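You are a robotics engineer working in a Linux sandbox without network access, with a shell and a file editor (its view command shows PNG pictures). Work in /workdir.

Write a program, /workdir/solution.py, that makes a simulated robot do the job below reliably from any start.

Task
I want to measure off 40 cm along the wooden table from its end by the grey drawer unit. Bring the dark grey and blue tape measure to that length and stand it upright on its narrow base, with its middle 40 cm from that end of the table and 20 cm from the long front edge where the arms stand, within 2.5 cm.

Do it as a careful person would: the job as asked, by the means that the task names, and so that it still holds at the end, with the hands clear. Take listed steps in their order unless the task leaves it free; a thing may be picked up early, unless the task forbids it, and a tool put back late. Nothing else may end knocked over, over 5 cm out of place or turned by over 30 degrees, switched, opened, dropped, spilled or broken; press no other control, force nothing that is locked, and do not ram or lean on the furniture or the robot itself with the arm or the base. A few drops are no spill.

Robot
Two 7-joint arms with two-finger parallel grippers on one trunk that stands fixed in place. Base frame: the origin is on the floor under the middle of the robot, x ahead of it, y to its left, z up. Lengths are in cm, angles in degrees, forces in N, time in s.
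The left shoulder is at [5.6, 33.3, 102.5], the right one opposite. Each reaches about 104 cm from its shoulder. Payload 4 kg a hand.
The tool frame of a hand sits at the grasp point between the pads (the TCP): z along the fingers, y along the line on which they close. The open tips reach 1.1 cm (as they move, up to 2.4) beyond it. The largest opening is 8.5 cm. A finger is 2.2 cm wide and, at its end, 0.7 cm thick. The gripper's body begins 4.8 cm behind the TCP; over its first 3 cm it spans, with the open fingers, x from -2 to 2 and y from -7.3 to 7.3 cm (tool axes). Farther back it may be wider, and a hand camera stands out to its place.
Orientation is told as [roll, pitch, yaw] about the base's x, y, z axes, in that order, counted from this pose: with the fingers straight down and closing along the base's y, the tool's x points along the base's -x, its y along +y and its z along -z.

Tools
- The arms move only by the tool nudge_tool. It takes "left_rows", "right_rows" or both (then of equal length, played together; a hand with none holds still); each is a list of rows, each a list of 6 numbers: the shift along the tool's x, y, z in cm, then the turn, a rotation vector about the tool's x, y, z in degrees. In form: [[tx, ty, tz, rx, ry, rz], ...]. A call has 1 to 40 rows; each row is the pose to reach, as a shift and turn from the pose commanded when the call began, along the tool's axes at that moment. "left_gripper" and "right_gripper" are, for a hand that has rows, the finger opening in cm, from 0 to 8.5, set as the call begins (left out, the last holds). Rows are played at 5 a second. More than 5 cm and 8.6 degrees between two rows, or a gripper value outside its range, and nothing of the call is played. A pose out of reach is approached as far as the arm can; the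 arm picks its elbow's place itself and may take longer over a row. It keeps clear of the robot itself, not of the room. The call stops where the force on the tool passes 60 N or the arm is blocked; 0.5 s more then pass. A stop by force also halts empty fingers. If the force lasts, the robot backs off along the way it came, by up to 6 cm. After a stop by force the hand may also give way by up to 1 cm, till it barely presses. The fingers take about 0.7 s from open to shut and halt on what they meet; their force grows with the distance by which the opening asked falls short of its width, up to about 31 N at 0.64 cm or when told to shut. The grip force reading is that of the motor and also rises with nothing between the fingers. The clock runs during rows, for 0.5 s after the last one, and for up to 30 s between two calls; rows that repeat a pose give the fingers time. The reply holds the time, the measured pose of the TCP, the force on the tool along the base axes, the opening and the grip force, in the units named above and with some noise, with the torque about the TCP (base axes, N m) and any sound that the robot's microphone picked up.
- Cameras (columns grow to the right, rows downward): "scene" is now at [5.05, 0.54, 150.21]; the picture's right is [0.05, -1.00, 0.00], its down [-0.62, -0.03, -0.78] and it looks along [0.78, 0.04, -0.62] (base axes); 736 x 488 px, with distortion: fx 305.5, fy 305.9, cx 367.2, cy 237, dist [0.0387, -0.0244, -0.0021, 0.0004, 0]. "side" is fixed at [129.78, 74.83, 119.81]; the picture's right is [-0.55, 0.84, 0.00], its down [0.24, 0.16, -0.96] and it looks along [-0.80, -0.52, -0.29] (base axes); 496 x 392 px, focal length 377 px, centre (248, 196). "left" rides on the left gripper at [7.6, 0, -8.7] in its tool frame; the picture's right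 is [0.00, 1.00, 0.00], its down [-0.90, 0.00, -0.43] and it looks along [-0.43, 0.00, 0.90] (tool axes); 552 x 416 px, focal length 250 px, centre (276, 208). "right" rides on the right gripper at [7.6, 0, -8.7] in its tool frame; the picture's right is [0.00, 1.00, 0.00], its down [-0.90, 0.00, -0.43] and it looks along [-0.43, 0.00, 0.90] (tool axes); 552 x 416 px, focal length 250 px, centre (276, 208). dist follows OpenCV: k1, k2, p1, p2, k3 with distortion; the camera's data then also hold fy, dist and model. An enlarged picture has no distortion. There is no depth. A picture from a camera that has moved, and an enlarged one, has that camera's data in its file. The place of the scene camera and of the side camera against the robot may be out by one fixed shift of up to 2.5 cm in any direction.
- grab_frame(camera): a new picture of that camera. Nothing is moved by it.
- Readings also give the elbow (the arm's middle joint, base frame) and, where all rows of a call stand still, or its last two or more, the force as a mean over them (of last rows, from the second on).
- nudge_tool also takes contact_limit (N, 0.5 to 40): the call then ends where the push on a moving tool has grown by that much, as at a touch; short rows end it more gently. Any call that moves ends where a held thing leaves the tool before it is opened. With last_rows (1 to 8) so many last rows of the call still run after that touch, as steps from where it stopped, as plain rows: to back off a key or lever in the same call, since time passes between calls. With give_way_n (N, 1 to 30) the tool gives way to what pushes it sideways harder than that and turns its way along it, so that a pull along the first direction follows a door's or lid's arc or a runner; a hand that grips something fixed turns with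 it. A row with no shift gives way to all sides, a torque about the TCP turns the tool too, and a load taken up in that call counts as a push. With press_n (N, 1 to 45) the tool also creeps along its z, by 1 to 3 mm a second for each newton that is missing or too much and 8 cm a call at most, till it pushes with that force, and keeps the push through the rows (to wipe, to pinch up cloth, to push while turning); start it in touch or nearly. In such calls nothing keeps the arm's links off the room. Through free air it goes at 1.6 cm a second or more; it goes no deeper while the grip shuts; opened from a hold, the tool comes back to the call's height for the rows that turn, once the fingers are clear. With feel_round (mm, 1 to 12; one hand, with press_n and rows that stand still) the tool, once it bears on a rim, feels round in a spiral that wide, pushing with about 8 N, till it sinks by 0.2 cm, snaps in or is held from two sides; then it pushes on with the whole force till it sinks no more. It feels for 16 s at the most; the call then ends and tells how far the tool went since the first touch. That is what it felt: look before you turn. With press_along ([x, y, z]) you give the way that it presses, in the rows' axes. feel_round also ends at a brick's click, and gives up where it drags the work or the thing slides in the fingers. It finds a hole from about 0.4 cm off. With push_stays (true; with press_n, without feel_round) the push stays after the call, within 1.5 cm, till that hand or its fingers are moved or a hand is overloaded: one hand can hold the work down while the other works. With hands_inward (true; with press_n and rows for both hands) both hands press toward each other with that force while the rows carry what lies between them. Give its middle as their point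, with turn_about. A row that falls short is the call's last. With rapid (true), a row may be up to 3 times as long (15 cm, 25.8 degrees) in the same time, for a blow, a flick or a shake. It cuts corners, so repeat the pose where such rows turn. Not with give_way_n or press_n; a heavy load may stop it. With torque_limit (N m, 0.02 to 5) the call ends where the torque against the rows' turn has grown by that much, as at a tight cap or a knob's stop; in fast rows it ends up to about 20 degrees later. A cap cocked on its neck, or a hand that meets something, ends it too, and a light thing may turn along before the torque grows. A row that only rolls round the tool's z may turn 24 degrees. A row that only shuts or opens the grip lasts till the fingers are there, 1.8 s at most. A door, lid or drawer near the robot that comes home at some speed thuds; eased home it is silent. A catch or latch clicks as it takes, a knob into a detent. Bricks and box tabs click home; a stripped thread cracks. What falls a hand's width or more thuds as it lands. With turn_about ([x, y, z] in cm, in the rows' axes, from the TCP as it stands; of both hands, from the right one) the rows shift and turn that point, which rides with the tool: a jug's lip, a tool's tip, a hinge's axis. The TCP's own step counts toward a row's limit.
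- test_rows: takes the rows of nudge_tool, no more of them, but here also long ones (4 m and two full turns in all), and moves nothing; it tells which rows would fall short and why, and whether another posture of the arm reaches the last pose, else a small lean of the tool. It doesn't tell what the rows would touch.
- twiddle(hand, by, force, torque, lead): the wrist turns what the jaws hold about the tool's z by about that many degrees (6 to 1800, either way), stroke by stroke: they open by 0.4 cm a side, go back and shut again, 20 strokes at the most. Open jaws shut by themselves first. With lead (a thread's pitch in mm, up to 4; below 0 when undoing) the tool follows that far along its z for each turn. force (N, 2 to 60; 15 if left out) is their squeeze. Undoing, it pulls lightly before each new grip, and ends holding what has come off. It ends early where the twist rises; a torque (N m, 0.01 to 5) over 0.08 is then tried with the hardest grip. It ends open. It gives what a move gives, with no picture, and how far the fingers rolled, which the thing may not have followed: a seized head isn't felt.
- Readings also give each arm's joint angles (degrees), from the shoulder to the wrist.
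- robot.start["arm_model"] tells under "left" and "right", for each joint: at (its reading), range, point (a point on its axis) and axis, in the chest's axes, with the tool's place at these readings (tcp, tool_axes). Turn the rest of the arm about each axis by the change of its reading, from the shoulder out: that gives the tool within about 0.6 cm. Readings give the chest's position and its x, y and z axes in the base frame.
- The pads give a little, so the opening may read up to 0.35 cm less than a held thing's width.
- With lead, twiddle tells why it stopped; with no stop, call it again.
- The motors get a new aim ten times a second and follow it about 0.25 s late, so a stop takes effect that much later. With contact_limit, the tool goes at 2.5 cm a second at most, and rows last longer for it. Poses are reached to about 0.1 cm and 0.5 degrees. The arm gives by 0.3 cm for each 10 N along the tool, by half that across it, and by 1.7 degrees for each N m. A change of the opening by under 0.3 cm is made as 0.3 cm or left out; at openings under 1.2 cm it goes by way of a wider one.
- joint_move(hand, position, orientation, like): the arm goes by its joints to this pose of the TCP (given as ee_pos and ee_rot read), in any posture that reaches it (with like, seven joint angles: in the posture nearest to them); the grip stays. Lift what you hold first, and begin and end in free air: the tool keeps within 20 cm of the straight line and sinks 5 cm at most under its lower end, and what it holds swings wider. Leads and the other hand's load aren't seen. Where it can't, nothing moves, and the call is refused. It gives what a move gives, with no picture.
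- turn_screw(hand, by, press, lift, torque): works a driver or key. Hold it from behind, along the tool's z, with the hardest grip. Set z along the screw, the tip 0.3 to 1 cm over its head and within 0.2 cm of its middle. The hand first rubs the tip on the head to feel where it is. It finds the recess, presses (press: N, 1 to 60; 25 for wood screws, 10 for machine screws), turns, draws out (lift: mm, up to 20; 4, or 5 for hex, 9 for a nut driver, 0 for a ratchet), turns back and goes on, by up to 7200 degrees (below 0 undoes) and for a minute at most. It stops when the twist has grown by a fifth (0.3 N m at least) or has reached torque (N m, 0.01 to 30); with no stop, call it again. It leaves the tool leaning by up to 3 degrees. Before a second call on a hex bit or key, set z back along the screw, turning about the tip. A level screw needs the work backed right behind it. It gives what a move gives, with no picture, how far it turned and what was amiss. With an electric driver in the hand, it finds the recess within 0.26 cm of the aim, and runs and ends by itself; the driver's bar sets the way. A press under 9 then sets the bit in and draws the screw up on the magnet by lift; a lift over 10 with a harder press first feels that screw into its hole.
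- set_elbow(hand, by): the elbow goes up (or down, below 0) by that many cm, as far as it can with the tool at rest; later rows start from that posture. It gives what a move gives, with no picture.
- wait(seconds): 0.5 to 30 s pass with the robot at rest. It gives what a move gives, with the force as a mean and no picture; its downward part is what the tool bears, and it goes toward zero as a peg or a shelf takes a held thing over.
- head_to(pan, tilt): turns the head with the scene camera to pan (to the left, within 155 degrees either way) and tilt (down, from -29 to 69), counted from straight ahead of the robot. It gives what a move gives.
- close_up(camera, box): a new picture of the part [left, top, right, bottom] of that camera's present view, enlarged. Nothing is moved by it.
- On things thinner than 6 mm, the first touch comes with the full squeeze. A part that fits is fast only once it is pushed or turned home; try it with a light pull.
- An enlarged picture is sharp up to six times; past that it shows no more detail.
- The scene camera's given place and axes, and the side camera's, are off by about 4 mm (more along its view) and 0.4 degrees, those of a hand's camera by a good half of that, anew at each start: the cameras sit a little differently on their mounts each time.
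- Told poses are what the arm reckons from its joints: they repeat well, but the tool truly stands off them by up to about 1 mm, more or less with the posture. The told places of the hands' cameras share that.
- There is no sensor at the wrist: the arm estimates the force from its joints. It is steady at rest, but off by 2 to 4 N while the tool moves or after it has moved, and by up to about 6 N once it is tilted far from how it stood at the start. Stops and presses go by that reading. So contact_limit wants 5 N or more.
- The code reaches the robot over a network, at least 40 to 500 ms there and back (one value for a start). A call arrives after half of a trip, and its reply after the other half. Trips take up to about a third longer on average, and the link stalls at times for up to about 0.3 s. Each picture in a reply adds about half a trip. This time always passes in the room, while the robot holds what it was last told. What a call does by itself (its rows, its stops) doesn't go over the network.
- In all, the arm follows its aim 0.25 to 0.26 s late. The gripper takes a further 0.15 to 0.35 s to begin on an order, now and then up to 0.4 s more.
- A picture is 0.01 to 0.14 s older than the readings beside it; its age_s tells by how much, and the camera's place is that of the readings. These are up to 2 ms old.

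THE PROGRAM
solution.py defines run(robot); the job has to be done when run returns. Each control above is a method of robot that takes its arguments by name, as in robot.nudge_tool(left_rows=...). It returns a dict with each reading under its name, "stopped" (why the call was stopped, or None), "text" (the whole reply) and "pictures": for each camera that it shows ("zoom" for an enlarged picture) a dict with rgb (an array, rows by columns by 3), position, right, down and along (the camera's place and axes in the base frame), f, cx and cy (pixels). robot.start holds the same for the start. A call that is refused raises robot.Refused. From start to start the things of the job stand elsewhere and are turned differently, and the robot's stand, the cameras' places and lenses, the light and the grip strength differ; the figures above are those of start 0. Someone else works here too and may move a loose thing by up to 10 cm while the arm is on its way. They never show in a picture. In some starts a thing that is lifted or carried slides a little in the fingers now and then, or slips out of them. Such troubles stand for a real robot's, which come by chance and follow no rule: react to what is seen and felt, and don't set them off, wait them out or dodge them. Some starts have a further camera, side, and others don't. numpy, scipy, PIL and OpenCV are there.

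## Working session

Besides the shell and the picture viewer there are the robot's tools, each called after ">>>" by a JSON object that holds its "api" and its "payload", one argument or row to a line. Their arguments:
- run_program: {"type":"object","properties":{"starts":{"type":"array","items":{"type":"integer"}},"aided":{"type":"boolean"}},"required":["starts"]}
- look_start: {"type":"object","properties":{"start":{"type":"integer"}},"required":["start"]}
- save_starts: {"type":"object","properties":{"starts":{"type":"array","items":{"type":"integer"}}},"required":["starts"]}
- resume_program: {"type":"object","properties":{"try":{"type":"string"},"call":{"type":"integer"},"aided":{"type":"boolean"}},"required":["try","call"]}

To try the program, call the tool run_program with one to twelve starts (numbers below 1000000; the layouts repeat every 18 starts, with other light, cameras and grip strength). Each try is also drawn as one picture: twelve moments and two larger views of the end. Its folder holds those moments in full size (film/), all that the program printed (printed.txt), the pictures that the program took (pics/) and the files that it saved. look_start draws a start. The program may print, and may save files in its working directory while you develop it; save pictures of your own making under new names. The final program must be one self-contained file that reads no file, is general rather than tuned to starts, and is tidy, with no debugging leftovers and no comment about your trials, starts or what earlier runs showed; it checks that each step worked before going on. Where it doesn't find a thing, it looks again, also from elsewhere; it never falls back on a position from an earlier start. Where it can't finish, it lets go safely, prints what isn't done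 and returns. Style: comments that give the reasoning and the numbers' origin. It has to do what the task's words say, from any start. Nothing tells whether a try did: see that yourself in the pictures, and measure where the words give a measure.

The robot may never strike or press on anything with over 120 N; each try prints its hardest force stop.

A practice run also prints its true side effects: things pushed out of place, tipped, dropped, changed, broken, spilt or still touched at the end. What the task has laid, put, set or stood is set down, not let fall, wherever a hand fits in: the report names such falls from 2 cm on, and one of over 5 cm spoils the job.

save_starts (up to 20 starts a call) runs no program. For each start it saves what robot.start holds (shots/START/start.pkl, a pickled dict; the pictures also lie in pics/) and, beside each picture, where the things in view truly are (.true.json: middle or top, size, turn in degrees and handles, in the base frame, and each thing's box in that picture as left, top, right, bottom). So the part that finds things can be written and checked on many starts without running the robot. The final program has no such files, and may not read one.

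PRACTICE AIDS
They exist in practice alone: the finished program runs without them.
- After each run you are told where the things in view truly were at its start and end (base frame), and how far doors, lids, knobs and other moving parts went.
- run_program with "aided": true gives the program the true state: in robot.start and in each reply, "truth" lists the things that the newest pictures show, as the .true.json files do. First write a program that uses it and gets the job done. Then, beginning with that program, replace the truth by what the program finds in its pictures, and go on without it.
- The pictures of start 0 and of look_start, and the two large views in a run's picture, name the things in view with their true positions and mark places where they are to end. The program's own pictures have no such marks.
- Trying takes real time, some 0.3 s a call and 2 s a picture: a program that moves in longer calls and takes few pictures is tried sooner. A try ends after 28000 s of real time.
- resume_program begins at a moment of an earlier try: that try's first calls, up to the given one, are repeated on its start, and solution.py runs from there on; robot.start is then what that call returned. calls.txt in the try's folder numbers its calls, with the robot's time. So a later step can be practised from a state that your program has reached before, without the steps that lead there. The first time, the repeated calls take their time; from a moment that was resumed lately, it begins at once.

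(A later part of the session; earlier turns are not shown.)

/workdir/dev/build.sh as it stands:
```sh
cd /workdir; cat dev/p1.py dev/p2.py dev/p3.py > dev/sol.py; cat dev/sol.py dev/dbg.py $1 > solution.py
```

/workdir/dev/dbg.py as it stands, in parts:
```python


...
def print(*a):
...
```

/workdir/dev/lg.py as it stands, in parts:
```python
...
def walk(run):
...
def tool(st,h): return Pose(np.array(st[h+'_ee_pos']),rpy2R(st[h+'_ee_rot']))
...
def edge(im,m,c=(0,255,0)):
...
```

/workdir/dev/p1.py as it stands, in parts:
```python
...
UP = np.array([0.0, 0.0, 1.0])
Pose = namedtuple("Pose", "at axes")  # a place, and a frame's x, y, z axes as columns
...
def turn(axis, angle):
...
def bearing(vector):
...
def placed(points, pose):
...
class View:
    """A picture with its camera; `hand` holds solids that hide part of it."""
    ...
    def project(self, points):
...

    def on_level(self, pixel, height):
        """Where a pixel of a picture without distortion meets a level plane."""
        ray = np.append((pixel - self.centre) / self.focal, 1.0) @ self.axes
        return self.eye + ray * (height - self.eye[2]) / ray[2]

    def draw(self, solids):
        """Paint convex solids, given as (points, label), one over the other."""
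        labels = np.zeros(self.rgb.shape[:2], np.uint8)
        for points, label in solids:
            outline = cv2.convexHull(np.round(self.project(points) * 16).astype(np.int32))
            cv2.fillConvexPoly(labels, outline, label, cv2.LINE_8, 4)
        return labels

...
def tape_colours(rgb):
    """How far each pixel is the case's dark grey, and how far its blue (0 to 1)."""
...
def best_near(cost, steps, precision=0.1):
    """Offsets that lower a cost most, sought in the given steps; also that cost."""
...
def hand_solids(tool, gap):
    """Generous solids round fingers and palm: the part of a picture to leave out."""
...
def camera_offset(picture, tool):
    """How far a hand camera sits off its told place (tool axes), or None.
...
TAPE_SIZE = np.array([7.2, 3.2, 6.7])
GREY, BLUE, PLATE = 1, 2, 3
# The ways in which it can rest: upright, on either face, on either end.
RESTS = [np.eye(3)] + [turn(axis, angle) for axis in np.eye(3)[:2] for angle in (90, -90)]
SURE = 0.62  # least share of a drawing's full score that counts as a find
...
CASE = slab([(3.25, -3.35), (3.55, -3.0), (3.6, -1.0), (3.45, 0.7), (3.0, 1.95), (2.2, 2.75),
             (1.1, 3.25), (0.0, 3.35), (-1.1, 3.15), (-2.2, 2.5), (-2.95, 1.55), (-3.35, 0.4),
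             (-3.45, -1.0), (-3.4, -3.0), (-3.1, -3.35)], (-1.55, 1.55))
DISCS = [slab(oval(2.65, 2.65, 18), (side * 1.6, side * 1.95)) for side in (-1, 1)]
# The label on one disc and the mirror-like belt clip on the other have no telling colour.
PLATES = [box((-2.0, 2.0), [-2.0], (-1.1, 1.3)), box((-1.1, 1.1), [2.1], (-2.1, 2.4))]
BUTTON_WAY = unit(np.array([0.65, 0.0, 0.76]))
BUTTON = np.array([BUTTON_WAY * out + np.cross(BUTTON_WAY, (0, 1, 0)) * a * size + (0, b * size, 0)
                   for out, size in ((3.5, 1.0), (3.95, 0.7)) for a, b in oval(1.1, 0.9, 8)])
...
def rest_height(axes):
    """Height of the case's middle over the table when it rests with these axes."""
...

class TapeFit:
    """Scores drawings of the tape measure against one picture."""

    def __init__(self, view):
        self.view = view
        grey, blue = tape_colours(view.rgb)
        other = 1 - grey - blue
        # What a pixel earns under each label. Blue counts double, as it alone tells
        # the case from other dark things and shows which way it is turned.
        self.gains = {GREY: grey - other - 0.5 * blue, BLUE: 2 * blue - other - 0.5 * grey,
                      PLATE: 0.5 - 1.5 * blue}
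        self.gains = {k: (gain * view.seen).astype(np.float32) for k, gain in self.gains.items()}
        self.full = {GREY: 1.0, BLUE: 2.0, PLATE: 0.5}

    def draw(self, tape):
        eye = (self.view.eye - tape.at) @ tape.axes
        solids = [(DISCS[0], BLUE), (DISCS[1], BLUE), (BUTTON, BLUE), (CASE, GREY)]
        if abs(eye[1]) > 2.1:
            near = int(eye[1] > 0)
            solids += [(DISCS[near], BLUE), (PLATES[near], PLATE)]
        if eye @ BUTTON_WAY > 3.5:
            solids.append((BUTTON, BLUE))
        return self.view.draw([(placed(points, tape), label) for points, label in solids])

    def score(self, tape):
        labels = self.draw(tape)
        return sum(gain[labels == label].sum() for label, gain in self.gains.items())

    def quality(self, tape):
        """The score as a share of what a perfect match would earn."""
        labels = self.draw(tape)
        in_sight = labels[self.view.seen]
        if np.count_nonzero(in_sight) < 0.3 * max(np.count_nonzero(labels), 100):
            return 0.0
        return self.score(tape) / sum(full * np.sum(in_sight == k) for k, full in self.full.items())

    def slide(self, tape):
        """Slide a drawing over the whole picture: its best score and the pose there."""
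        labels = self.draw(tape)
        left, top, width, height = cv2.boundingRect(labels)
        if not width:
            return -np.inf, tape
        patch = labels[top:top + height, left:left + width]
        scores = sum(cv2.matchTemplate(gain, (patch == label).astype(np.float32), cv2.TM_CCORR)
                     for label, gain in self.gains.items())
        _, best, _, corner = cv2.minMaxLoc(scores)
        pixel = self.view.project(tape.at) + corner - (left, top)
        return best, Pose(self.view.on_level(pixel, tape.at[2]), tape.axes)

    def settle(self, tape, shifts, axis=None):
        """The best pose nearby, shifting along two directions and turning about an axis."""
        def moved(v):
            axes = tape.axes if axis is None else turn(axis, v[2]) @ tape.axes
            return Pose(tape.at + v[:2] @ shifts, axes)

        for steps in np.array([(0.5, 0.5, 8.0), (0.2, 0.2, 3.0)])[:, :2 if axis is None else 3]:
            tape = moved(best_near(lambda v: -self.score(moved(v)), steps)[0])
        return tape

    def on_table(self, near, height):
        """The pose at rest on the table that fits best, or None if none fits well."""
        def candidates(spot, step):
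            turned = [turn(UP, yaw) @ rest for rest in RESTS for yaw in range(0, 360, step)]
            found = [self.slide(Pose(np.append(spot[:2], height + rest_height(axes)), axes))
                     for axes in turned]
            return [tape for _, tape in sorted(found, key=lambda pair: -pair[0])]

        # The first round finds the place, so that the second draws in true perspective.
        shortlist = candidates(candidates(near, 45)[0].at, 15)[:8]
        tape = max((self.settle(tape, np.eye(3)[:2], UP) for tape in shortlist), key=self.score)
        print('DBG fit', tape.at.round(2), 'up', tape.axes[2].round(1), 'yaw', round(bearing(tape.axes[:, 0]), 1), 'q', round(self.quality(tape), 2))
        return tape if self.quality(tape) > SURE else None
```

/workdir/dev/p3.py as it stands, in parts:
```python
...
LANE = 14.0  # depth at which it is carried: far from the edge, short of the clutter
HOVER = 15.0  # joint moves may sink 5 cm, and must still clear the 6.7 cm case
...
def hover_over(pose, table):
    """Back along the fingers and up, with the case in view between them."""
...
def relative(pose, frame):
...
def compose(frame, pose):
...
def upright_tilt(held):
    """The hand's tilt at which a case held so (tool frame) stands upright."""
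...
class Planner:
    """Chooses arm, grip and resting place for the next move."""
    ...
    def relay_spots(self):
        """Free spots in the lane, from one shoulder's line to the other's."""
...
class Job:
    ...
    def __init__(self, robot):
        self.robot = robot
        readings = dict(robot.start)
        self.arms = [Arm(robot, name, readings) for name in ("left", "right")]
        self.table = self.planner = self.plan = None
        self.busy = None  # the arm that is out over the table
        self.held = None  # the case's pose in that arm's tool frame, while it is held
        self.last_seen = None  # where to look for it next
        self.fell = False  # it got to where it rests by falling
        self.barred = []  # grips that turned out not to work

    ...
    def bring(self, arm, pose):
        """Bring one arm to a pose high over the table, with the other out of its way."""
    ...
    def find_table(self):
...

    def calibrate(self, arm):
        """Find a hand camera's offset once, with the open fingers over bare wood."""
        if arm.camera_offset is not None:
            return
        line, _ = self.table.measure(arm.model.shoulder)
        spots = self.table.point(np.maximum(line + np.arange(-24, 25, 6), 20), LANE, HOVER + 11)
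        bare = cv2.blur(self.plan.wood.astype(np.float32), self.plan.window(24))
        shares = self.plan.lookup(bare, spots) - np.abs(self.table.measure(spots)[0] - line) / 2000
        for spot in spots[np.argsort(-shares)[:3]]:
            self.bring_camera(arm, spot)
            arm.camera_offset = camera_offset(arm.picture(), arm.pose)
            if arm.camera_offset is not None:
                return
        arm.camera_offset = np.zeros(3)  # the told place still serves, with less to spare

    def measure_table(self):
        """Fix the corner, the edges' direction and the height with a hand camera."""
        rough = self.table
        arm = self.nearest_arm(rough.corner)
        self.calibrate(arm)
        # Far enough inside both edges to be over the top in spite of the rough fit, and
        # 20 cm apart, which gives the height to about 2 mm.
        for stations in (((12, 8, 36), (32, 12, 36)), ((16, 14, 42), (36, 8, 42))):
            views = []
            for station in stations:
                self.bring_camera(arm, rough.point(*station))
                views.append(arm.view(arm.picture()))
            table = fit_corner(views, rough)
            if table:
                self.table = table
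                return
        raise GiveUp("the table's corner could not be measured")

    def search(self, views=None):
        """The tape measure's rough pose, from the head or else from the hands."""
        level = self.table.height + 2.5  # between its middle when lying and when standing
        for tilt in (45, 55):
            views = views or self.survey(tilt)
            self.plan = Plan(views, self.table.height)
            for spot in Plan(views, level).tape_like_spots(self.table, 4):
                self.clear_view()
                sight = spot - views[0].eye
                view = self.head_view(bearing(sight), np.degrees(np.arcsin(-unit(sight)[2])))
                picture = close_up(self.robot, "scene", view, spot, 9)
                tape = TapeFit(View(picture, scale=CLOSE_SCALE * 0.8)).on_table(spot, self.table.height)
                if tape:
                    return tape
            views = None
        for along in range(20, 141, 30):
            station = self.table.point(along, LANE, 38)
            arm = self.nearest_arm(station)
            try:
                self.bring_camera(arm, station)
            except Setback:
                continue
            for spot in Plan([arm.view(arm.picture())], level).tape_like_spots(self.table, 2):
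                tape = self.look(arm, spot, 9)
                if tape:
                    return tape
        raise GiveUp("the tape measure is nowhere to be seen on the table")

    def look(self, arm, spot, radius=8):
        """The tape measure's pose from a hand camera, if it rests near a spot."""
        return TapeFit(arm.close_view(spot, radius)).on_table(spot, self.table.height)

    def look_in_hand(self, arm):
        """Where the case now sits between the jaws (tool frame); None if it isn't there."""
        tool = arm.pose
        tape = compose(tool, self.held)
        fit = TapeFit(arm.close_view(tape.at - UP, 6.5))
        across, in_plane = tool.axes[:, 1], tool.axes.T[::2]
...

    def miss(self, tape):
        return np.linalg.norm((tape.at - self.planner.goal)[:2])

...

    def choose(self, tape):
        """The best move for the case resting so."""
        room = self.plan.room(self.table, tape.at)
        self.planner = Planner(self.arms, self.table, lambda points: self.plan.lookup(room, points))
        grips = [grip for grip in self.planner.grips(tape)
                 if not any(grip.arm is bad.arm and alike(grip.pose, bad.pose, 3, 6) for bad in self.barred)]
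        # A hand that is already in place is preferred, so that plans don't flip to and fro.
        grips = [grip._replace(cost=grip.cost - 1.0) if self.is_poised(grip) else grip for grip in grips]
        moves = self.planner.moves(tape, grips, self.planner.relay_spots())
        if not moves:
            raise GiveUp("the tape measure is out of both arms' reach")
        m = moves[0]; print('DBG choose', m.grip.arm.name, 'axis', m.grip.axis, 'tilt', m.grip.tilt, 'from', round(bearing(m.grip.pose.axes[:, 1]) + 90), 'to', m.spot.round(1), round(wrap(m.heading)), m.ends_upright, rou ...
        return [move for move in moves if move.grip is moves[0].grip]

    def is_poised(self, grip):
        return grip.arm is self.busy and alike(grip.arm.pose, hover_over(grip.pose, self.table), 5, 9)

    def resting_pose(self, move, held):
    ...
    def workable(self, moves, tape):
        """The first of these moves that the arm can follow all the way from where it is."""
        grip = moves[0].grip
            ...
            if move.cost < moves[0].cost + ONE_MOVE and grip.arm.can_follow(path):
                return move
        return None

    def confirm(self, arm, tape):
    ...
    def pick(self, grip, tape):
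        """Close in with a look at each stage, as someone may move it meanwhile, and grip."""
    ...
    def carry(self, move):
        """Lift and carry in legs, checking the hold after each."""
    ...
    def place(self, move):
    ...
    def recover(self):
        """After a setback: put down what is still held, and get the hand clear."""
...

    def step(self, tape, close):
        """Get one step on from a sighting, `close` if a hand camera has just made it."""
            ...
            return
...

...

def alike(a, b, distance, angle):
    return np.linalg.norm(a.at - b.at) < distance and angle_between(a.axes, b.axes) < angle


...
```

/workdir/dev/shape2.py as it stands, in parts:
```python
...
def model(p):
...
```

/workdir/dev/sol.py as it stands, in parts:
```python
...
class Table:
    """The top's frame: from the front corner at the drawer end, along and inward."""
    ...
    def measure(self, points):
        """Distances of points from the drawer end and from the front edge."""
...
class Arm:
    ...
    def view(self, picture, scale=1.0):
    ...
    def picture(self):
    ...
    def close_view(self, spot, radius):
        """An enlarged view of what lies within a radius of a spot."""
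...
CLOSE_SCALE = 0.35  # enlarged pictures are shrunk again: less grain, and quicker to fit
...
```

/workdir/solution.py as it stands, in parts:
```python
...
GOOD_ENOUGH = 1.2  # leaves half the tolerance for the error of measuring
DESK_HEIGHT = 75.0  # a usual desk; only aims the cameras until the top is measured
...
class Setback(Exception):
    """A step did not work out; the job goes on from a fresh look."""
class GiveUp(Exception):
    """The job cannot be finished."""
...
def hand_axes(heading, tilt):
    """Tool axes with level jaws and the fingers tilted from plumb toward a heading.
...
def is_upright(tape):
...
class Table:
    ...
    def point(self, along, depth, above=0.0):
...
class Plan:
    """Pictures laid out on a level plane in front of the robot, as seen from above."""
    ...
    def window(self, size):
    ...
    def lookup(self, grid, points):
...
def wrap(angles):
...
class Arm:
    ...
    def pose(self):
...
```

View /workdir/dev/a.png

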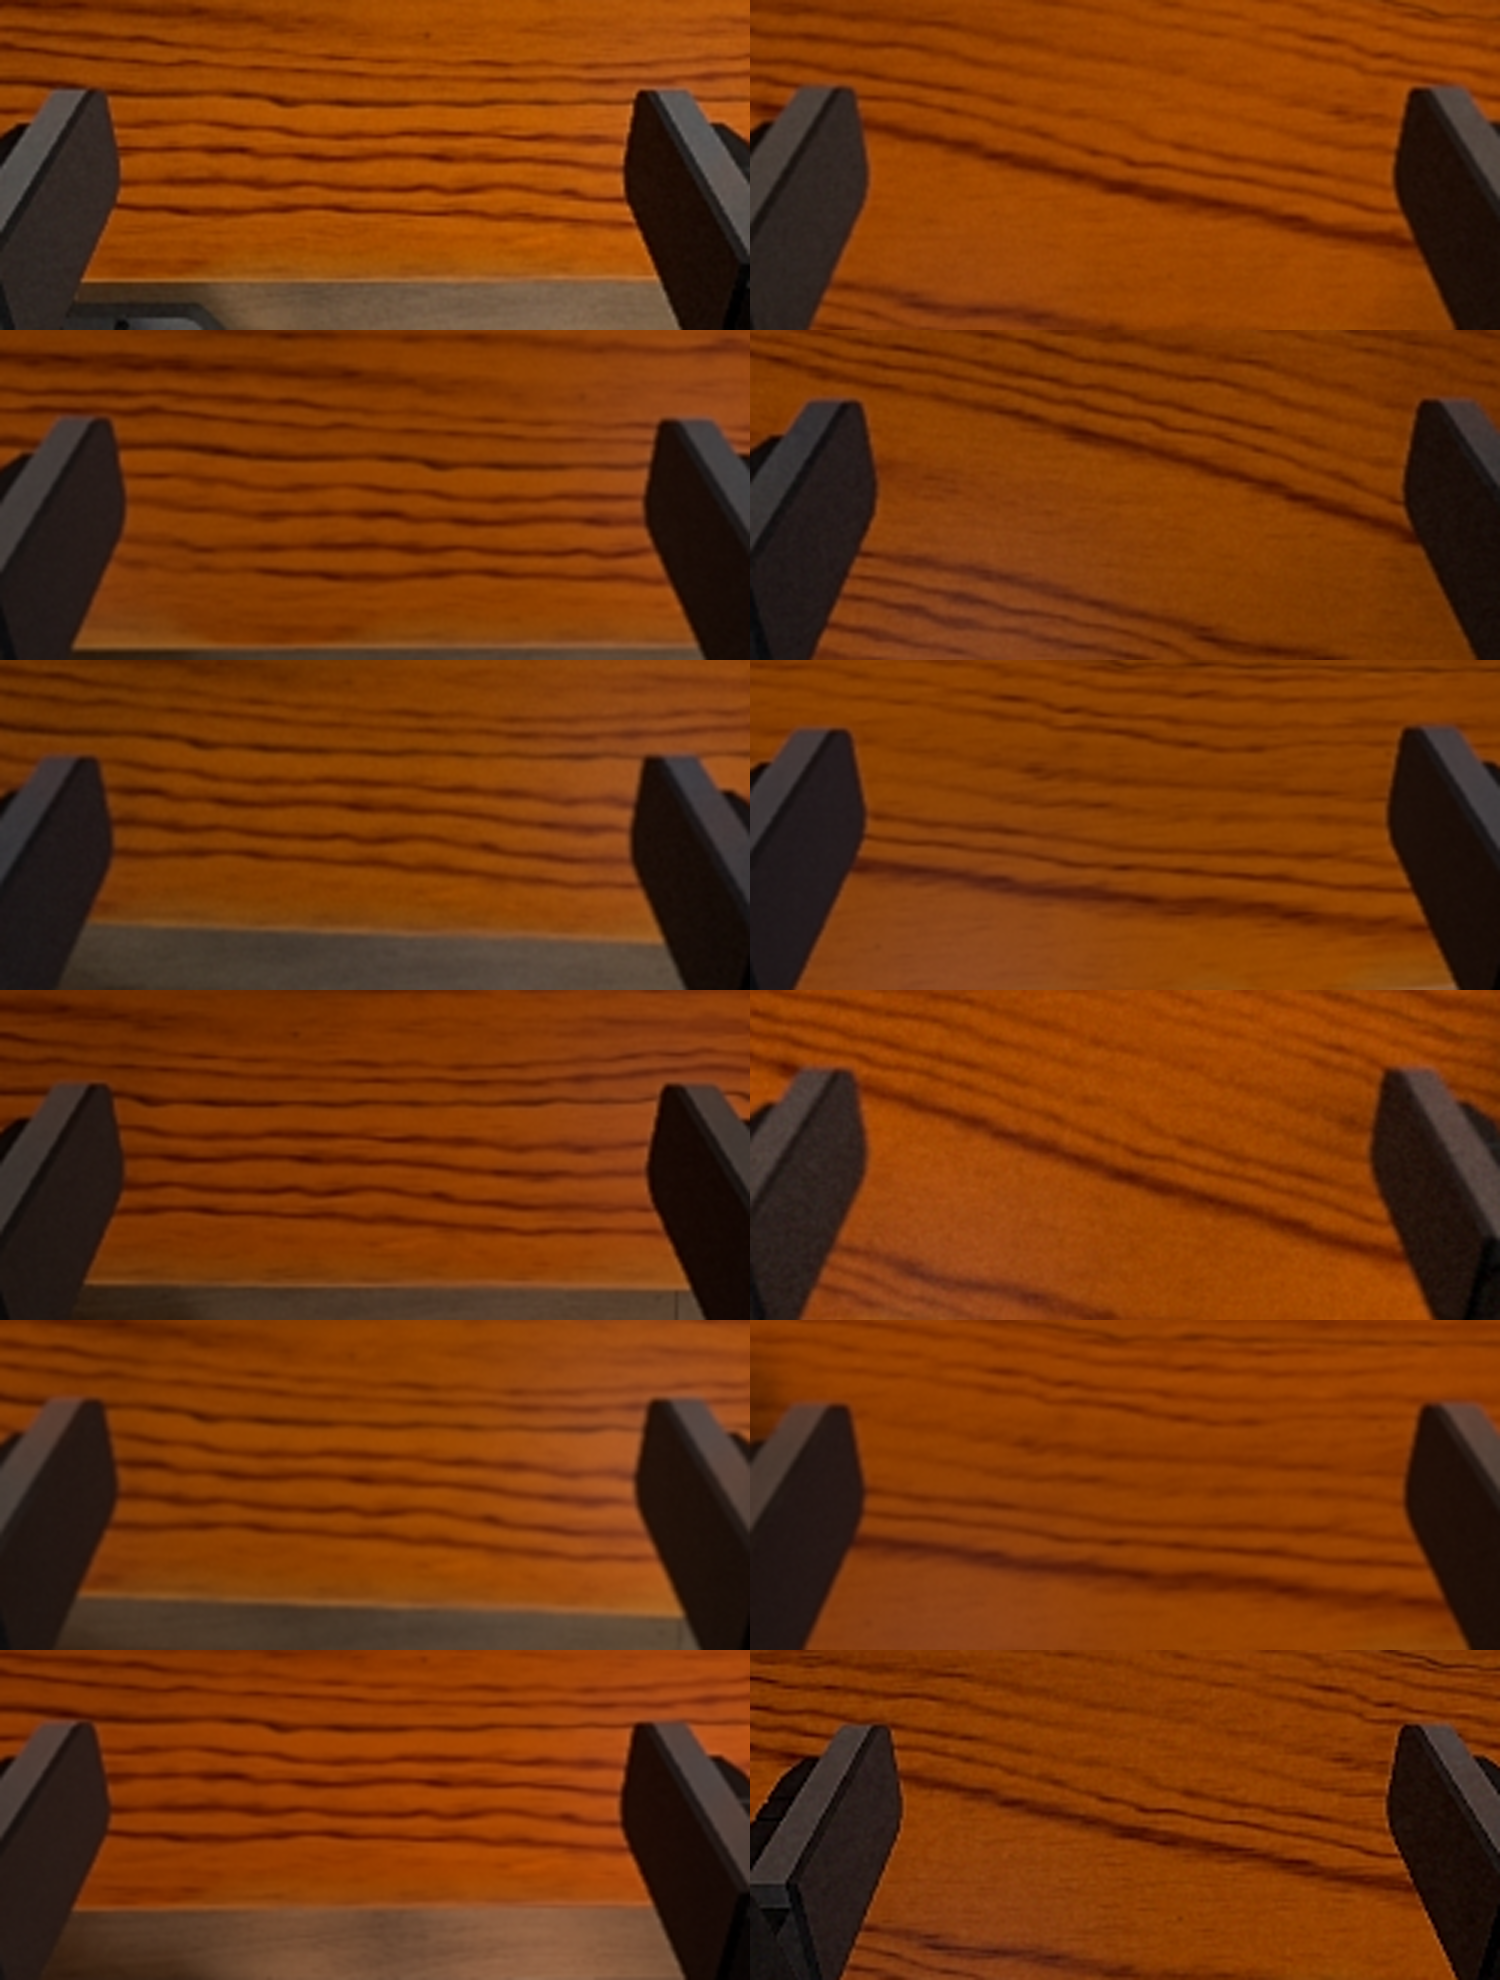

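```bash
cd /workdir && python - <<'E'
import re
p=open('dev/p1.py').read()
old=p[p.index('    def on_level(self, pixel, height):'):p.index('    def draw(self, solids):')]
new='''    def on_level(self, pixels, height):
        """Where pixels of a picture without distortion meet a level plane."""
        rays = (pixels - self.centre) / self.focal @ self.axes[:2] + self.axes[2]
        return self.eye + rays * (height - self.eye[2]) / np.minimum(rays[..., 2:], -0.01)

'''
p=p.replace(old,new)
p=p.replace("GREY, BLUE, PLATE = 1, 2, 3\n","SURROUND, GREY, BLUE, PLATE = 1, 2, 3, 4\n")
p=p.replace("DISCS = [","HALO = CASE * (1.25, 1.75, 1.25)  # about 0.8 cm wider all round\nDISCS = [")
old=p[p.index('class TapeFit:'):]
new='''class TapeFit:
    """Scores drawings of the tape measure against one enlarged picture."""

    def __init__(self, view, table):
        self.view, self.table = view, table
        grey, self.blue = tape_colours(view.rgb)
        other = 1 - grey - self.blue
        # The floor is as dull as the case, so past the table's edges grey proves nothing.
        pixels = np.dstack(np.indices(grey.shape)[::-1])
        telling = np.minimum(*table.measure(view.on_level(pixels, table.height))) > 0.3
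        # What a pixel earns under each label, and what it could earn at best. Blue counts
        # double, as it tells the case from other dark things and shows how it is turned.
        # Dark surroundings count against a drawing: it then lies on something bigger.
        gains = {SURROUND: -grey * telling - self.blue,
                 GREY: grey * telling - other - 0.5 * self.blue,
                 BLUE: 2 * self.blue - other - 0.5 * grey,
                 PLATE: 0.5 * telling - 1.5 * self.blue}
        full = {GREY: 1.0 * telling, BLUE: 2.0, PLATE: 0.5 * telling}
        self.gains, self.full = ({label: (value * view.seen).astype(np.float32)
                                  for label, value in values.items()} for values in (gains, full))

    def draw(self, tape):
        eye = (self.view.eye - tape.at) @ tape.axes
        solids = [(HALO, SURROUND), (DISCS[0], BLUE), (DISCS[1], BLUE), (BUTTON, BLUE), (CASE, GREY)]
        if abs(eye[1]) > 2.1:
            near = int(eye[1] > 0)
            solids += [(DISCS[near], BLUE), (PLATES[near], PLATE)]
        if eye @ BUTTON_WAY > 3.5:
            solids.append((BUTTON, BLUE))
        return self.view.draw([(placed(points, tape), label) for points, label in solids])

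    def score(self, tape):
        labels = self.draw(tape)
        return sum(gain[labels == label].sum() for label, gain in self.gains.items())

    def quality(self, tape):
        """The score as a share of a perfect match's; 0 if it is hidden or shows no blue."""
        labels = self.draw(tape)
        area = max(np.count_nonzero(labels > SURROUND), 100)
        perfect = sum(full[labels == label].sum() for label, full in self.full.items())
        blue = self.blue[(labels > SURROUND) & self.view.seen].sum()
        self.note = (round(float(perfect / area), 2), round(float(blue / area), 3)) # DBG
        return self.score(tape) / perfect if perfect > 0.25 * area and blue > 0.02 * area else 0.0

    def slide(self, tape):
        """Slide a drawing over the whole picture: its best score and the pose there."""
        labels = self.draw(tape)
        left, top, width, height = cv2.boundingRect(labels)
        if not width:
            return -np.inf, tape
        patch = labels[top:top + height, left:left + width]
        scores = sum(cv2.matchTemplate(gain, (patch == label).astype(np.float32), cv2.TM_CCORR)
                     for label, gain in self.gains.items())
        _, best, _, corner = cv2.minMaxLoc(scores)
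        pixel = self.view.project(tape.at) + corner - (left, top)
        return best, Pose(self.view.on_level(pixel, tape.at[2]), tape.axes)

    def settle(self, tape, shifts, axis=None):
        """The best pose nearby, shifting along two directions and turning about an axis."""
        def moved(v):
            axes = tape.axes if axis is None else turn(axis, v[2]) @ tape.axes
            return Pose(tape.at + v[:2] @ shifts, axes)

        for steps in np.array([(0.5, 0.5, 8.0), (0.2, 0.2, 3.0)])[:, :2 if axis is None else 3]:
            tape = moved(best_near(lambda v: -self.score(moved(v)), steps)[0])
        return tape

    def at_rest(self, near):
        """The pose at rest on the table that fits best, or None if none fits well."""
        def candidates(spot, step):
            turned = [turn(UP, yaw) @ rest for rest in RESTS for yaw in range(0, 360, step)]
            found = [self.slide(Pose(np.append(spot[:2], self.table.height + rest_height(axes)), axes))
                     for axes in turned]
            return [tape for _, tape in sorted(found, key=lambda pair: -pair[0])]

        # The first round finds the place, so that the second draws in true perspective.
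        shortlist = candidates(candidates(near, 30)[0].at, 15)[:8]
        tape = max((self.settle(tape, np.eye(3)[:2], UP) for tape in shortlist), key=self.score)
        print('DBG fit', tape.at.round(2), 'up', tape.axes[2].round(1), 'yaw', round(bearing(tape.axes[:, 0]), 1), 'q', round(self.quality(tape), 2), self.note)
        on_table = min(self.table.measure(tape.at)) > -1.0
        return tape if on_table and self.quality(tape) > SURE else None
'''
p=p.replace(old,new)
open('dev/p1.py','w').write(p)
p=open('dev/p3.py').read()
p=p.replace("TapeFit(View(picture, scale=CLOSE_SCALE * 0.8)).on_table(spot, self.table.height)","TapeFit(View(picture, scale=CLOSE_SCALE * 0.8), self.table).at_rest(spot)")
p=p.replace("TapeFit(arm.close_view(spot, radius)).on_table(spot, self.table.height)","TapeFit(arm.close_view(spot, radius), self.table).at_rest(spot)")
p=p.replace("TapeFit(arm.close_view(tape.at - UP, 6.5))","TapeFit(arm.close_view(tape.at - UP, 6.5), self.table)")
open('dev/p3.py','w').write(p)
E
sh dev/build.sh
cat > dev/t8.py <<'E'
# refit every recorded close-up (not in hand) and compare with truth
from lg import *
import re,sol,multiprocessing as mp,time,io,contextlib
cv2.setNumThreads(1)
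def jobs(run,most):
    txt=open(f'runs/{run}/dbg.txt').read()
    c=eval(re.search(r'corner (\[.*?\])',txt).group(1)); table=Table(c[:3],c[3],1)
    off={}; truth=None; cnt=0
    for i,n,k,o,st in walk(run):
        h=k.get('camera')
        if n=='grab_frame' and h in('left','right') and h not in off:
            with contextlib.redirect_stdout(io.StringIO()): v=camera_offset(o['pictures'][h],tool(st,h))
            off[h]=v if v is not None else np.zeros(3)
        for t in o.get('truth') or []:
            if t['name']=='tape measure': truth=t
        if n=='close_up':
            p=o['pictures']['zoom']
            if h=='scene': v=View(p,scale=CLOSE_SCALE*.8)
            else:
                if st[h+'_finger_gap']<8: continue
                T=tool(st,h); v=View(p,T.axes@off[h],hand_solids(T,st[h+'_finger_gap']),CLOSE_SCALE)
            cnt+=1
            if cnt>most: return
            yield run,i,h,v,table,truth
def do(j):
    run,i,h,v,table,truth=j
    near=v.on_level(np.array(v.rgb.shape[1::-1])/2,table.height+3.3)
    s=io.StringIO(); t0=time.process_time()
    with contextlib.redirect_stdout(s): t=TapeFit(v,table).at_rest(near)
    px=v.project(np.array(truth['centre'])); vis=(px>0).all() and (px<v.rgb.shape[1::-1]).all()
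    return f"{run} {i} {h} vis {vis} {s.getvalue().strip()[8:]} -> {None if not t else (t.at-truth['centre']).round(2)} yaw {truth['yaw']} {time.process_time()-t0:.1f}s"
if __name__=='__main__':
    J=[j for r in sys.argv[2:] for j in jobs(r,int(sys.argv[1]))]
    with mp.Pool(4) as P:
        for r in P.imap(do,J): print(r)
E
nproc; python dev/t8.py 9 004_start1 004_start2 004_start3 004_start4 004_start5 004_start6
```

```text
2
004_start1 15 scene vis True [60.58 13.78 79.2 ] up [0. 0. 1.] yaw -91.6 q 0.74 (1.19, 0.268) -> [-1.52  0.88 -0.1 ] yaw -90.0 0.4s
004_start1 17 right vis True [62.13 12.93 79.2 ] up [0. 0. 1.] yaw -90.2 q 0.78 (1.25, 0.183) -> [ 0.03  0.03 -0.1 ] yaw -90.0 0.4s
004_start1 19 right vis False [33.22 38.86 77.45] up [0. 1. 0.] yaw 165.0 q 0.0 (0.0, 0.0) -> None yaw -90.0 0.3s
004_start1 21 right vis True [30.82  9.83 79.45] up [-1.  0.  0.] yaw 72.3 q 0.0 (0.0, 0.0) -> None yaw -90.0 0.6s
004_start1 23 right vis False [26.04 -8.08 77.45] up [0. 1. 0.] yaw -105.0 q 0.0 (0.0, 0.0) -> None yaw -90.0 0.3s
004_start1 25 right vis False [14.41 -2.44 77.45] up [0. 1. 0.] yaw -30.0 q 0.0 (0.0, 0.0) -> None yaw -90.0 0.3s
004_start1 27 right vis False [15.44 -0.81 77.45] up [ 0. -1.  0.] yaw 144.6 q 0.0 (0.0, 0.0) -> None yaw -90.0 0.3s
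004_start1 29 right vis False [ 0.94 40.59 77.45] up [0. 1. 0.] yaw -120.0 q 0.0 (0.0, 0.0) -> None yaw -90.0 0.3s
004_start1 34 left vis False [39.92 23.44 79.45] up [-1.  0.  0.] yaw -23.0 q 0.0 (0.0, 0.0) -> None yaw -90.0 0.4s
004_start2 15 scene vis True [68.17 23.12 79.35] up [0. 0. 1.] yaw -92.1 q 0.76 (1.19, 0.288) -> [-0.13  0.62  0.05] yaw -90.0 0.4s
004_start2 17 right vis True [68.32 22.32 79.35] up [0. 0. 1.] yaw -91.8 q 0.77 (1.26, 0.201) -> [ 0.02 -0.18  0.05] yaw -90.0 0.4s
004_start2 19 right vis True [68.48 22.56 79.6 ] up [-1.  0.  0.] yaw 88.6 q 0.78 (1.15, 0.301) -> [0.18 0.06 0.3 ] yaw -90.0 0.4s
004_start2 24 left vis True [36.16 10.6  79.6 ] up [1. 0. 0.] yaw 49.0 q 0.0 (0.0, 0.0) -> None yaw -90.0 0.4s
004_start2 26 left vis False [31.52 31.72 77.6 ] up [0. 1. 0.] yaw -135.0 q 0.0 (0.0, 0.0) -> None yaw -90.0 0.3s
004_start2 29 right vis False [47.22 22.3  79.6 ] up [-1.  0.  0.] yaw 20.3 q 0.0 (0.0, 0.0) -> None yaw -90.0 0.4s
004_start2 32 left vis False [34.36 -9.38 77.6 ] up [0. 1. 0.] yaw -45.0 q 0.0 (0.0, 0.0) -> None yaw -90.0 0.3s
004_start2 35 right vis True [37.24 10.12 79.6 ] up [-1.  0.  0.] yaw -24.9 q 0.0 (0.14, 0.0) -> None yaw -90.0 0.5s
004_start2 37 right vis False [49.   -6.52 79.35] up [0. 0. 1.] yaw -69.0 q 0.0 (0.0, 0.0) -> None yaw -90.0 0.4s
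004_start3 19 scene vis True [72.9  45.64 79.12] up [0. 0. 1.] yaw -93.0 q 0.78 (1.19, 0.301) -> [-1.2  -0.16 -0.18] yaw -90.0 0.4s
004_start3 23 left vis True [74.2  45.98 79.12] up [0. 0. 1.] yaw -89.9 q 0.82 (1.25, 0.239) -> [ 0.1   0.18 -0.18] yaw -90.0 0.4s
004_start3 26 left vis True [74.12 45.97 79.12] up [0. 0. 1.] yaw -90.0 q 0.85 (1.25, 0.23) -> [ 0.02  0.17 -0.18] yaw -90.0 0.9s
004_start3 29 left vis True [74.12 45.93 79.12] up [0. 0. 1.] yaw -90.4 q 0.86 (1.23, 0.226) -> [ 0.02  0.13 -0.18] yaw -90.0 0.9s
004_start3 43 left vis True [ 88.15 -11.55  79.12] up [0. 0. 1.] yaw 150.1 q 0.8 (1.26, 0.235) -> [ 0.25 -0.05 -0.18] yaw 150.0 0.4s
004_start4 15 scene vis True [73.39 19.79 78.96] up [0. 0. 1.] yaw -93.1 q 0.75 (1.19, 0.291) -> [-0.01 -1.41 -0.34] yaw -90.0 0.4s
004_start4 19 left vis True [73.57 21.33 78.96] up [0. 0. 1.] yaw -92.1 q 0.82 (1.21, 0.232) -> [ 0.17  0.13 -0.34] yaw -90.0 0.4s
004_start4 22 left vis True [73.55 21.38 78.96] up [0. 0. 1.] yaw -90.3 q 0.85 (1.2, 0.23) -> [ 0.15  0.18 -0.34] yaw -90.0 0.9s
004_start4 25 left vis True [73.41 21.38 78.96] up [0. 0. 1.] yaw -89.8 q 0.87 (1.17, 0.158) -> [ 0.01  0.18 -0.34] yaw -90.0 0.9s
004_start4 39 left vis True [ 83.28 -11.98  78.96] up [0. 0. 1.] yaw -107.5 q 0.8 (1.21, 0.218) -> [ 0.18  0.12 -0.34] yaw -107.0 0.4s
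004_start5 19 scene vis True [76.33 44.97 79.14] up [0. 0. 1.] yaw -92.5 q 0.77 (1.19, 0.29) -> [ 0.63  1.17 -0.16] yaw -90.0 0.4s
004_start5 23 left vis True [75.65 43.91 79.14] up [0. 0. 1.] yaw -90.3 q 0.81 (1.19, 0.249) -> [-0.05  0.11 -0.16] yaw -90.0 0.4s
004_start5 26 left vis True [75.71 43.87 79.14] up [0. 0. 1.] yaw -90.7 q 0.8 (1.2, 0.27) -> [ 0.01  0.07 -0.16] yaw -90.0 0.9s
004_start5 29 left vis True [75.73 43.92 79.14] up [0. 0. 1.] yaw -90.3 q 0.82 (1.16, 0.151) -> [ 0.03  0.12 -0.16] yaw -90.0 0.9s
004_start5 40 left vis True [82.1  27.38 79.14] up [0. 0. 1.] yaw -108.2 q 0.81 (1.2, 0.26) -> [ 0.    0.08 -0.16] yaw -107.0 0.6s
004_start5 42 left vis True [82.17 27.4  79.14] up [0. 0. 1.] yaw -108.0 q 0.81 (1.2, 0.266) -> [ 0.07  0.1  -0.16] yaw -107.0 0.4s
004_start5 45 left vis True [82.2  27.36 79.14] up [0. 0. 1.] yaw -107.8 q 0.82 (1.21, 0.276) -> [ 0.1   0.06 -0.16] yaw -107.0 0.9s
004_start5 48 left vis True [82.15 27.37 79.14] up [0. 0. 1.] yaw -107.8 q 0.76 (1.15, 0.138) -> [ 0.05  0.07 -0.16] yaw -107.0 0.9s
004_start5 63 left vis True [ 88.02 -11.92  79.14] up [0. 0. 1.] yaw -107.5 q 0.75 (1.2, 0.242) -> [ 0.02  0.28 -0.16] yaw -107.0 0.4s
004_start6 15 scene vis True [64.95  2.59 78.99] up [0. 0. 1.] yaw -90.6 q 0.77 (1.17, 0.303) -> [-1.05  0.79 -0.31] yaw -90.0 0.4s
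004_start6 17 right vis True [66.07  1.88 78.99] up [0. 0. 1.] yaw -89.3 q 0.78 (1.24, 0.176) -> [ 0.07  0.08 -0.31] yaw -90.0 0.3s
004_start6 19 right vis True [45.02  8.89 79.24] up [-1.  0.  0.] yaw 156.3 q 0.0 (0.0, 0.0) -> None yaw -90.0 0.4s
004_start6 24 left vis True [66.12  1.27 78.99] up [0. 0. 1.] yaw -89.8 q 0.74 (1.1, 0.104) -> [ 0.12 -0.53 -0.31] yaw -90.0 0.4s
004_start6 27 right vis True [48.31  8.34 79.24] up [-1.  0.  0.] yaw -32.2 q 0.0 (0.12, 0.0) -> None yaw -90.0 0.7s
004_start6 30 left vis False [29.64 36.6  77.24] up [ 0. -1.  0.] yaw 15.0 q 0.0 (0.0, 0.0) -> None yaw -90.0 0.3s
004_start6 32 left vis True [39.93 -2.72 79.24] up [-1.  0.  0.] yaw 10.5 q 0.0 (0.13, 0.0) -> None yaw -90.0 0.6s
004_start6 34 left vis False [ 25.16 -29.43  77.24] up [0. 1. 0.] yaw -90.0 q 0.0 (0.0, 0.0) -> None yaw -90.0 0.3s
004_start6 37 right vis False [ 36.91 -24.78  77.24] up [0. 1. 0.] yaw -67.9 q 0.0 (0.0, 0.0) -> None yaw -90.0 0.3s
```

```bash
cd /workdir && python - <<'E'
p=open('dev/p3.py').read()
old=p[p.index('    def calibrate(self, arm):'):p.index('    def measure_table(self):')]
new='''    def calibrate(self, arm):
        """Find a hand camera's offset once, with the open fingers over bare wood."""
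        if arm.camera_offset is not None:
            return
        line, _ = self.table.measure(arm.model.shoulder)
        shifts = np.arange(-24, 25, 8)
        spots = self.table.point(line + shifts, LANE, HOVER)
        # From this height the fingertips hide wood up to 13 cm to either side.
        bare = cv2.blur(self.plan.wood.astype(np.float32), self.plan.window(26))
        shares = self.plan.lookup(bare, spots) - np.abs(shifts) / 2000
        for spot in spots[np.argsort(-shares)[:3]]:
            # At this tilt the camera is plumb over the fingertips.
            self.bring(arm, Pose(spot, hand_axes(bearing(spot - arm.model.shoulder), 38)))
            arm.camera_offset = camera_offset(arm.picture(), arm.pose)
            if arm.camera_offset is not None:
                return
        arm.camera_offset = np.zeros(3)  # the told place still serves, with less to spare

'''
p=p.replace(old,new)
old=p[p.index('    def look(self, arm, spot, radius=8):'):p.index('    def miss(self, tape):')]
new='''    def look(self, arm, spot, radius):
        """The tape measure's pose from a hand camera, if it rests near a spot."""
        tape = TapeFit(arm.close_view(spot, radius), self.table).at_rest(spot)
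        # Cut off by the picture's border, its round case could be read as rolled over.
        if tape and np.linalg.norm(tape.at - spot) > radius - 5:
            tape = TapeFit(arm.close_view(tape.at, 7), self.table).at_rest(tape.at)
        return tape

    def look_in_hand(self, arm):
        """Where the case now sits between the jaws (tool frame); None if it isn't there."""
        tool = arm.pose
        tape = compose(tool, self.held)
        fit = TapeFit(arm.close_view(tape.at - UP, 6.5), self.table)
        across, in_plane = tool.axes[:, 1], tool.axes.T[::2]
        # The pads only let it slide in their own plane, and its weight takes it down.
        starts = [Pose(tape.at - sag * UP, tape.axes) for sag in (0, 1.2, 2.4)]
        slid = max((fit.settle(start, in_plane) for start in starts), key=fit.score)
        starts = [Pose(slid.at, turn(across, angle) @ slid.axes) for angle in (0, -20, 20)]
        swung = max((fit.settle(start, in_plane, across) for start in starts), key=fit.score)
        print('DBG in hand', (slid.at - tape.at).round(2), slid.at.round(2), 'q', round(fit.quality(slid), 2), 'swung', round(upright_tilt(relative(swung, tool)) - upright_tilt(self.held), 1), 'q', round(fit.quality(swung), 2))
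        # Its round outline tells little of a swing, so that has to fit clearly better.
        best = swung if fit.quality(swung) > fit.quality(slid) + 0.1 else slid
        if fit.quality(best) < SURE:
            return None
        # One camera judges distance poorly, but the case can't have sunk into the table.
        sunk = max(0.0, self.table.height + rest_height(best.axes) - best.at[2])
        return relative(Pose(best.at + sunk * UP, best.axes), tool)

'''
p=p.replace(old,new)
old=p[p.index('    def choose(self, tape):'):p.index('    def is_poised(self, grip):')]
new='''    def choose(self, tape):
        """The moves, best first, that go with the best grip for the case resting so."""
        room = self.plan.room(self.table, tape.at)
        self.planner = Planner(self.arms, self.table, lambda points: self.plan.lookup(room, points))
        grips = []
        for grip in self.planner.grips(tape):
            # A grip that has failed makes way for others. A hand that is already in
            # place is preferred, so that plans don't flip to and fro.
            failures = sum(grip.arm is bad.arm and alike(grip.pose, bad.pose, 3, 6) for bad in self.failed)
            grips.append(grip._replace(cost=grip.cost + 3.0 * failures - 1.0 * self.is_poised(grip)))
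        moves = self.planner.moves(tape, grips, self.planner.relay_spots())
        if not moves:
            raise GiveUp("the tape measure is out of both arms' reach")
        m = moves[0]; print('DBG choose', m.grip.arm.name, 'axis', m.grip.axis, 'tilt', m.grip.tilt, 'from', round(bearing(m.grip.pose.axes[:, 1]) + 90), 'to', m.spot.round(1), round(wrap(m.heading)), m.ends_upright, round(m.cost, 1), len(moves))
        return [move for move in moves if move.grip is moves[0].grip]

'''
p=p.replace(old,new)
p=p.replace("self.barred = []  # grips that turned out not to work","self.failed = []  # grips that did not work out")
p=p.replace('''                return move
        return None
''','''                return move
        raise Setback(f"the {grip.arm.name} arm can't follow that move through")
''')
old=p[p.index('    def step(self, tape, close):'):p.index('def alike(')]
new='''    def step(self, moves, tape, close):
        """Get one step on from a sighting, `close` if a hand camera has just made it."""
        grip = moves[0].grip
        self.last_seen = tape.at
        if not close or not self.is_poised(grip):
            self.calibrate(grip.arm)
            self.bring(grip.arm, hover_over(grip.pose, self.table))
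            return
        move = self.workable(moves, tape)
        self.pick(grip, tape)
        self.carry(move)
        self.place(move)
        self.last_seen, self.fell = move.spot + 3 * UP, False

    def work(self):
        views = self.find_table()
        self.plan = Plan(views, DESK_HEIGHT)
        self.measure_table()
        tape, close = self.search(views), False
        for _ in range(self.MOST_STEPS):
            moves = self.choose(tape)
            try:
                self.step(moves, tape, close)
            except Setback as setback:
                print(f"Looking again: {setback}.")
                self.failed.append(moves[0].grip)
                self.recover()
            tape, close = self.busy and self.look(self.busy, self.last_seen, 10), True
            if not tape:
                tape, close = self.search(), False
            # One that fell onto the mark is still picked up and set down properly.
            elif is_upright(tape) and self.miss(tape) < GOOD_ENOUGH and not self.fell:
                along, depth = self.table.measure(tape.at)
                print(f"Done: the tape measure stands {along:.1f} cm from the drawer end "
                      f"and {depth:.1f} cm from the front edge.")
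                return
        raise GiveUp("the tape measure is not standing on the mark")


'''
p=p.replace(old,new)
open('dev/p3.py','w').write(p)
E
sh dev/build.sh; python -c "import ast;ast.parse(open('/workdir/solution.py').read())"
```

```text
(no output)
```

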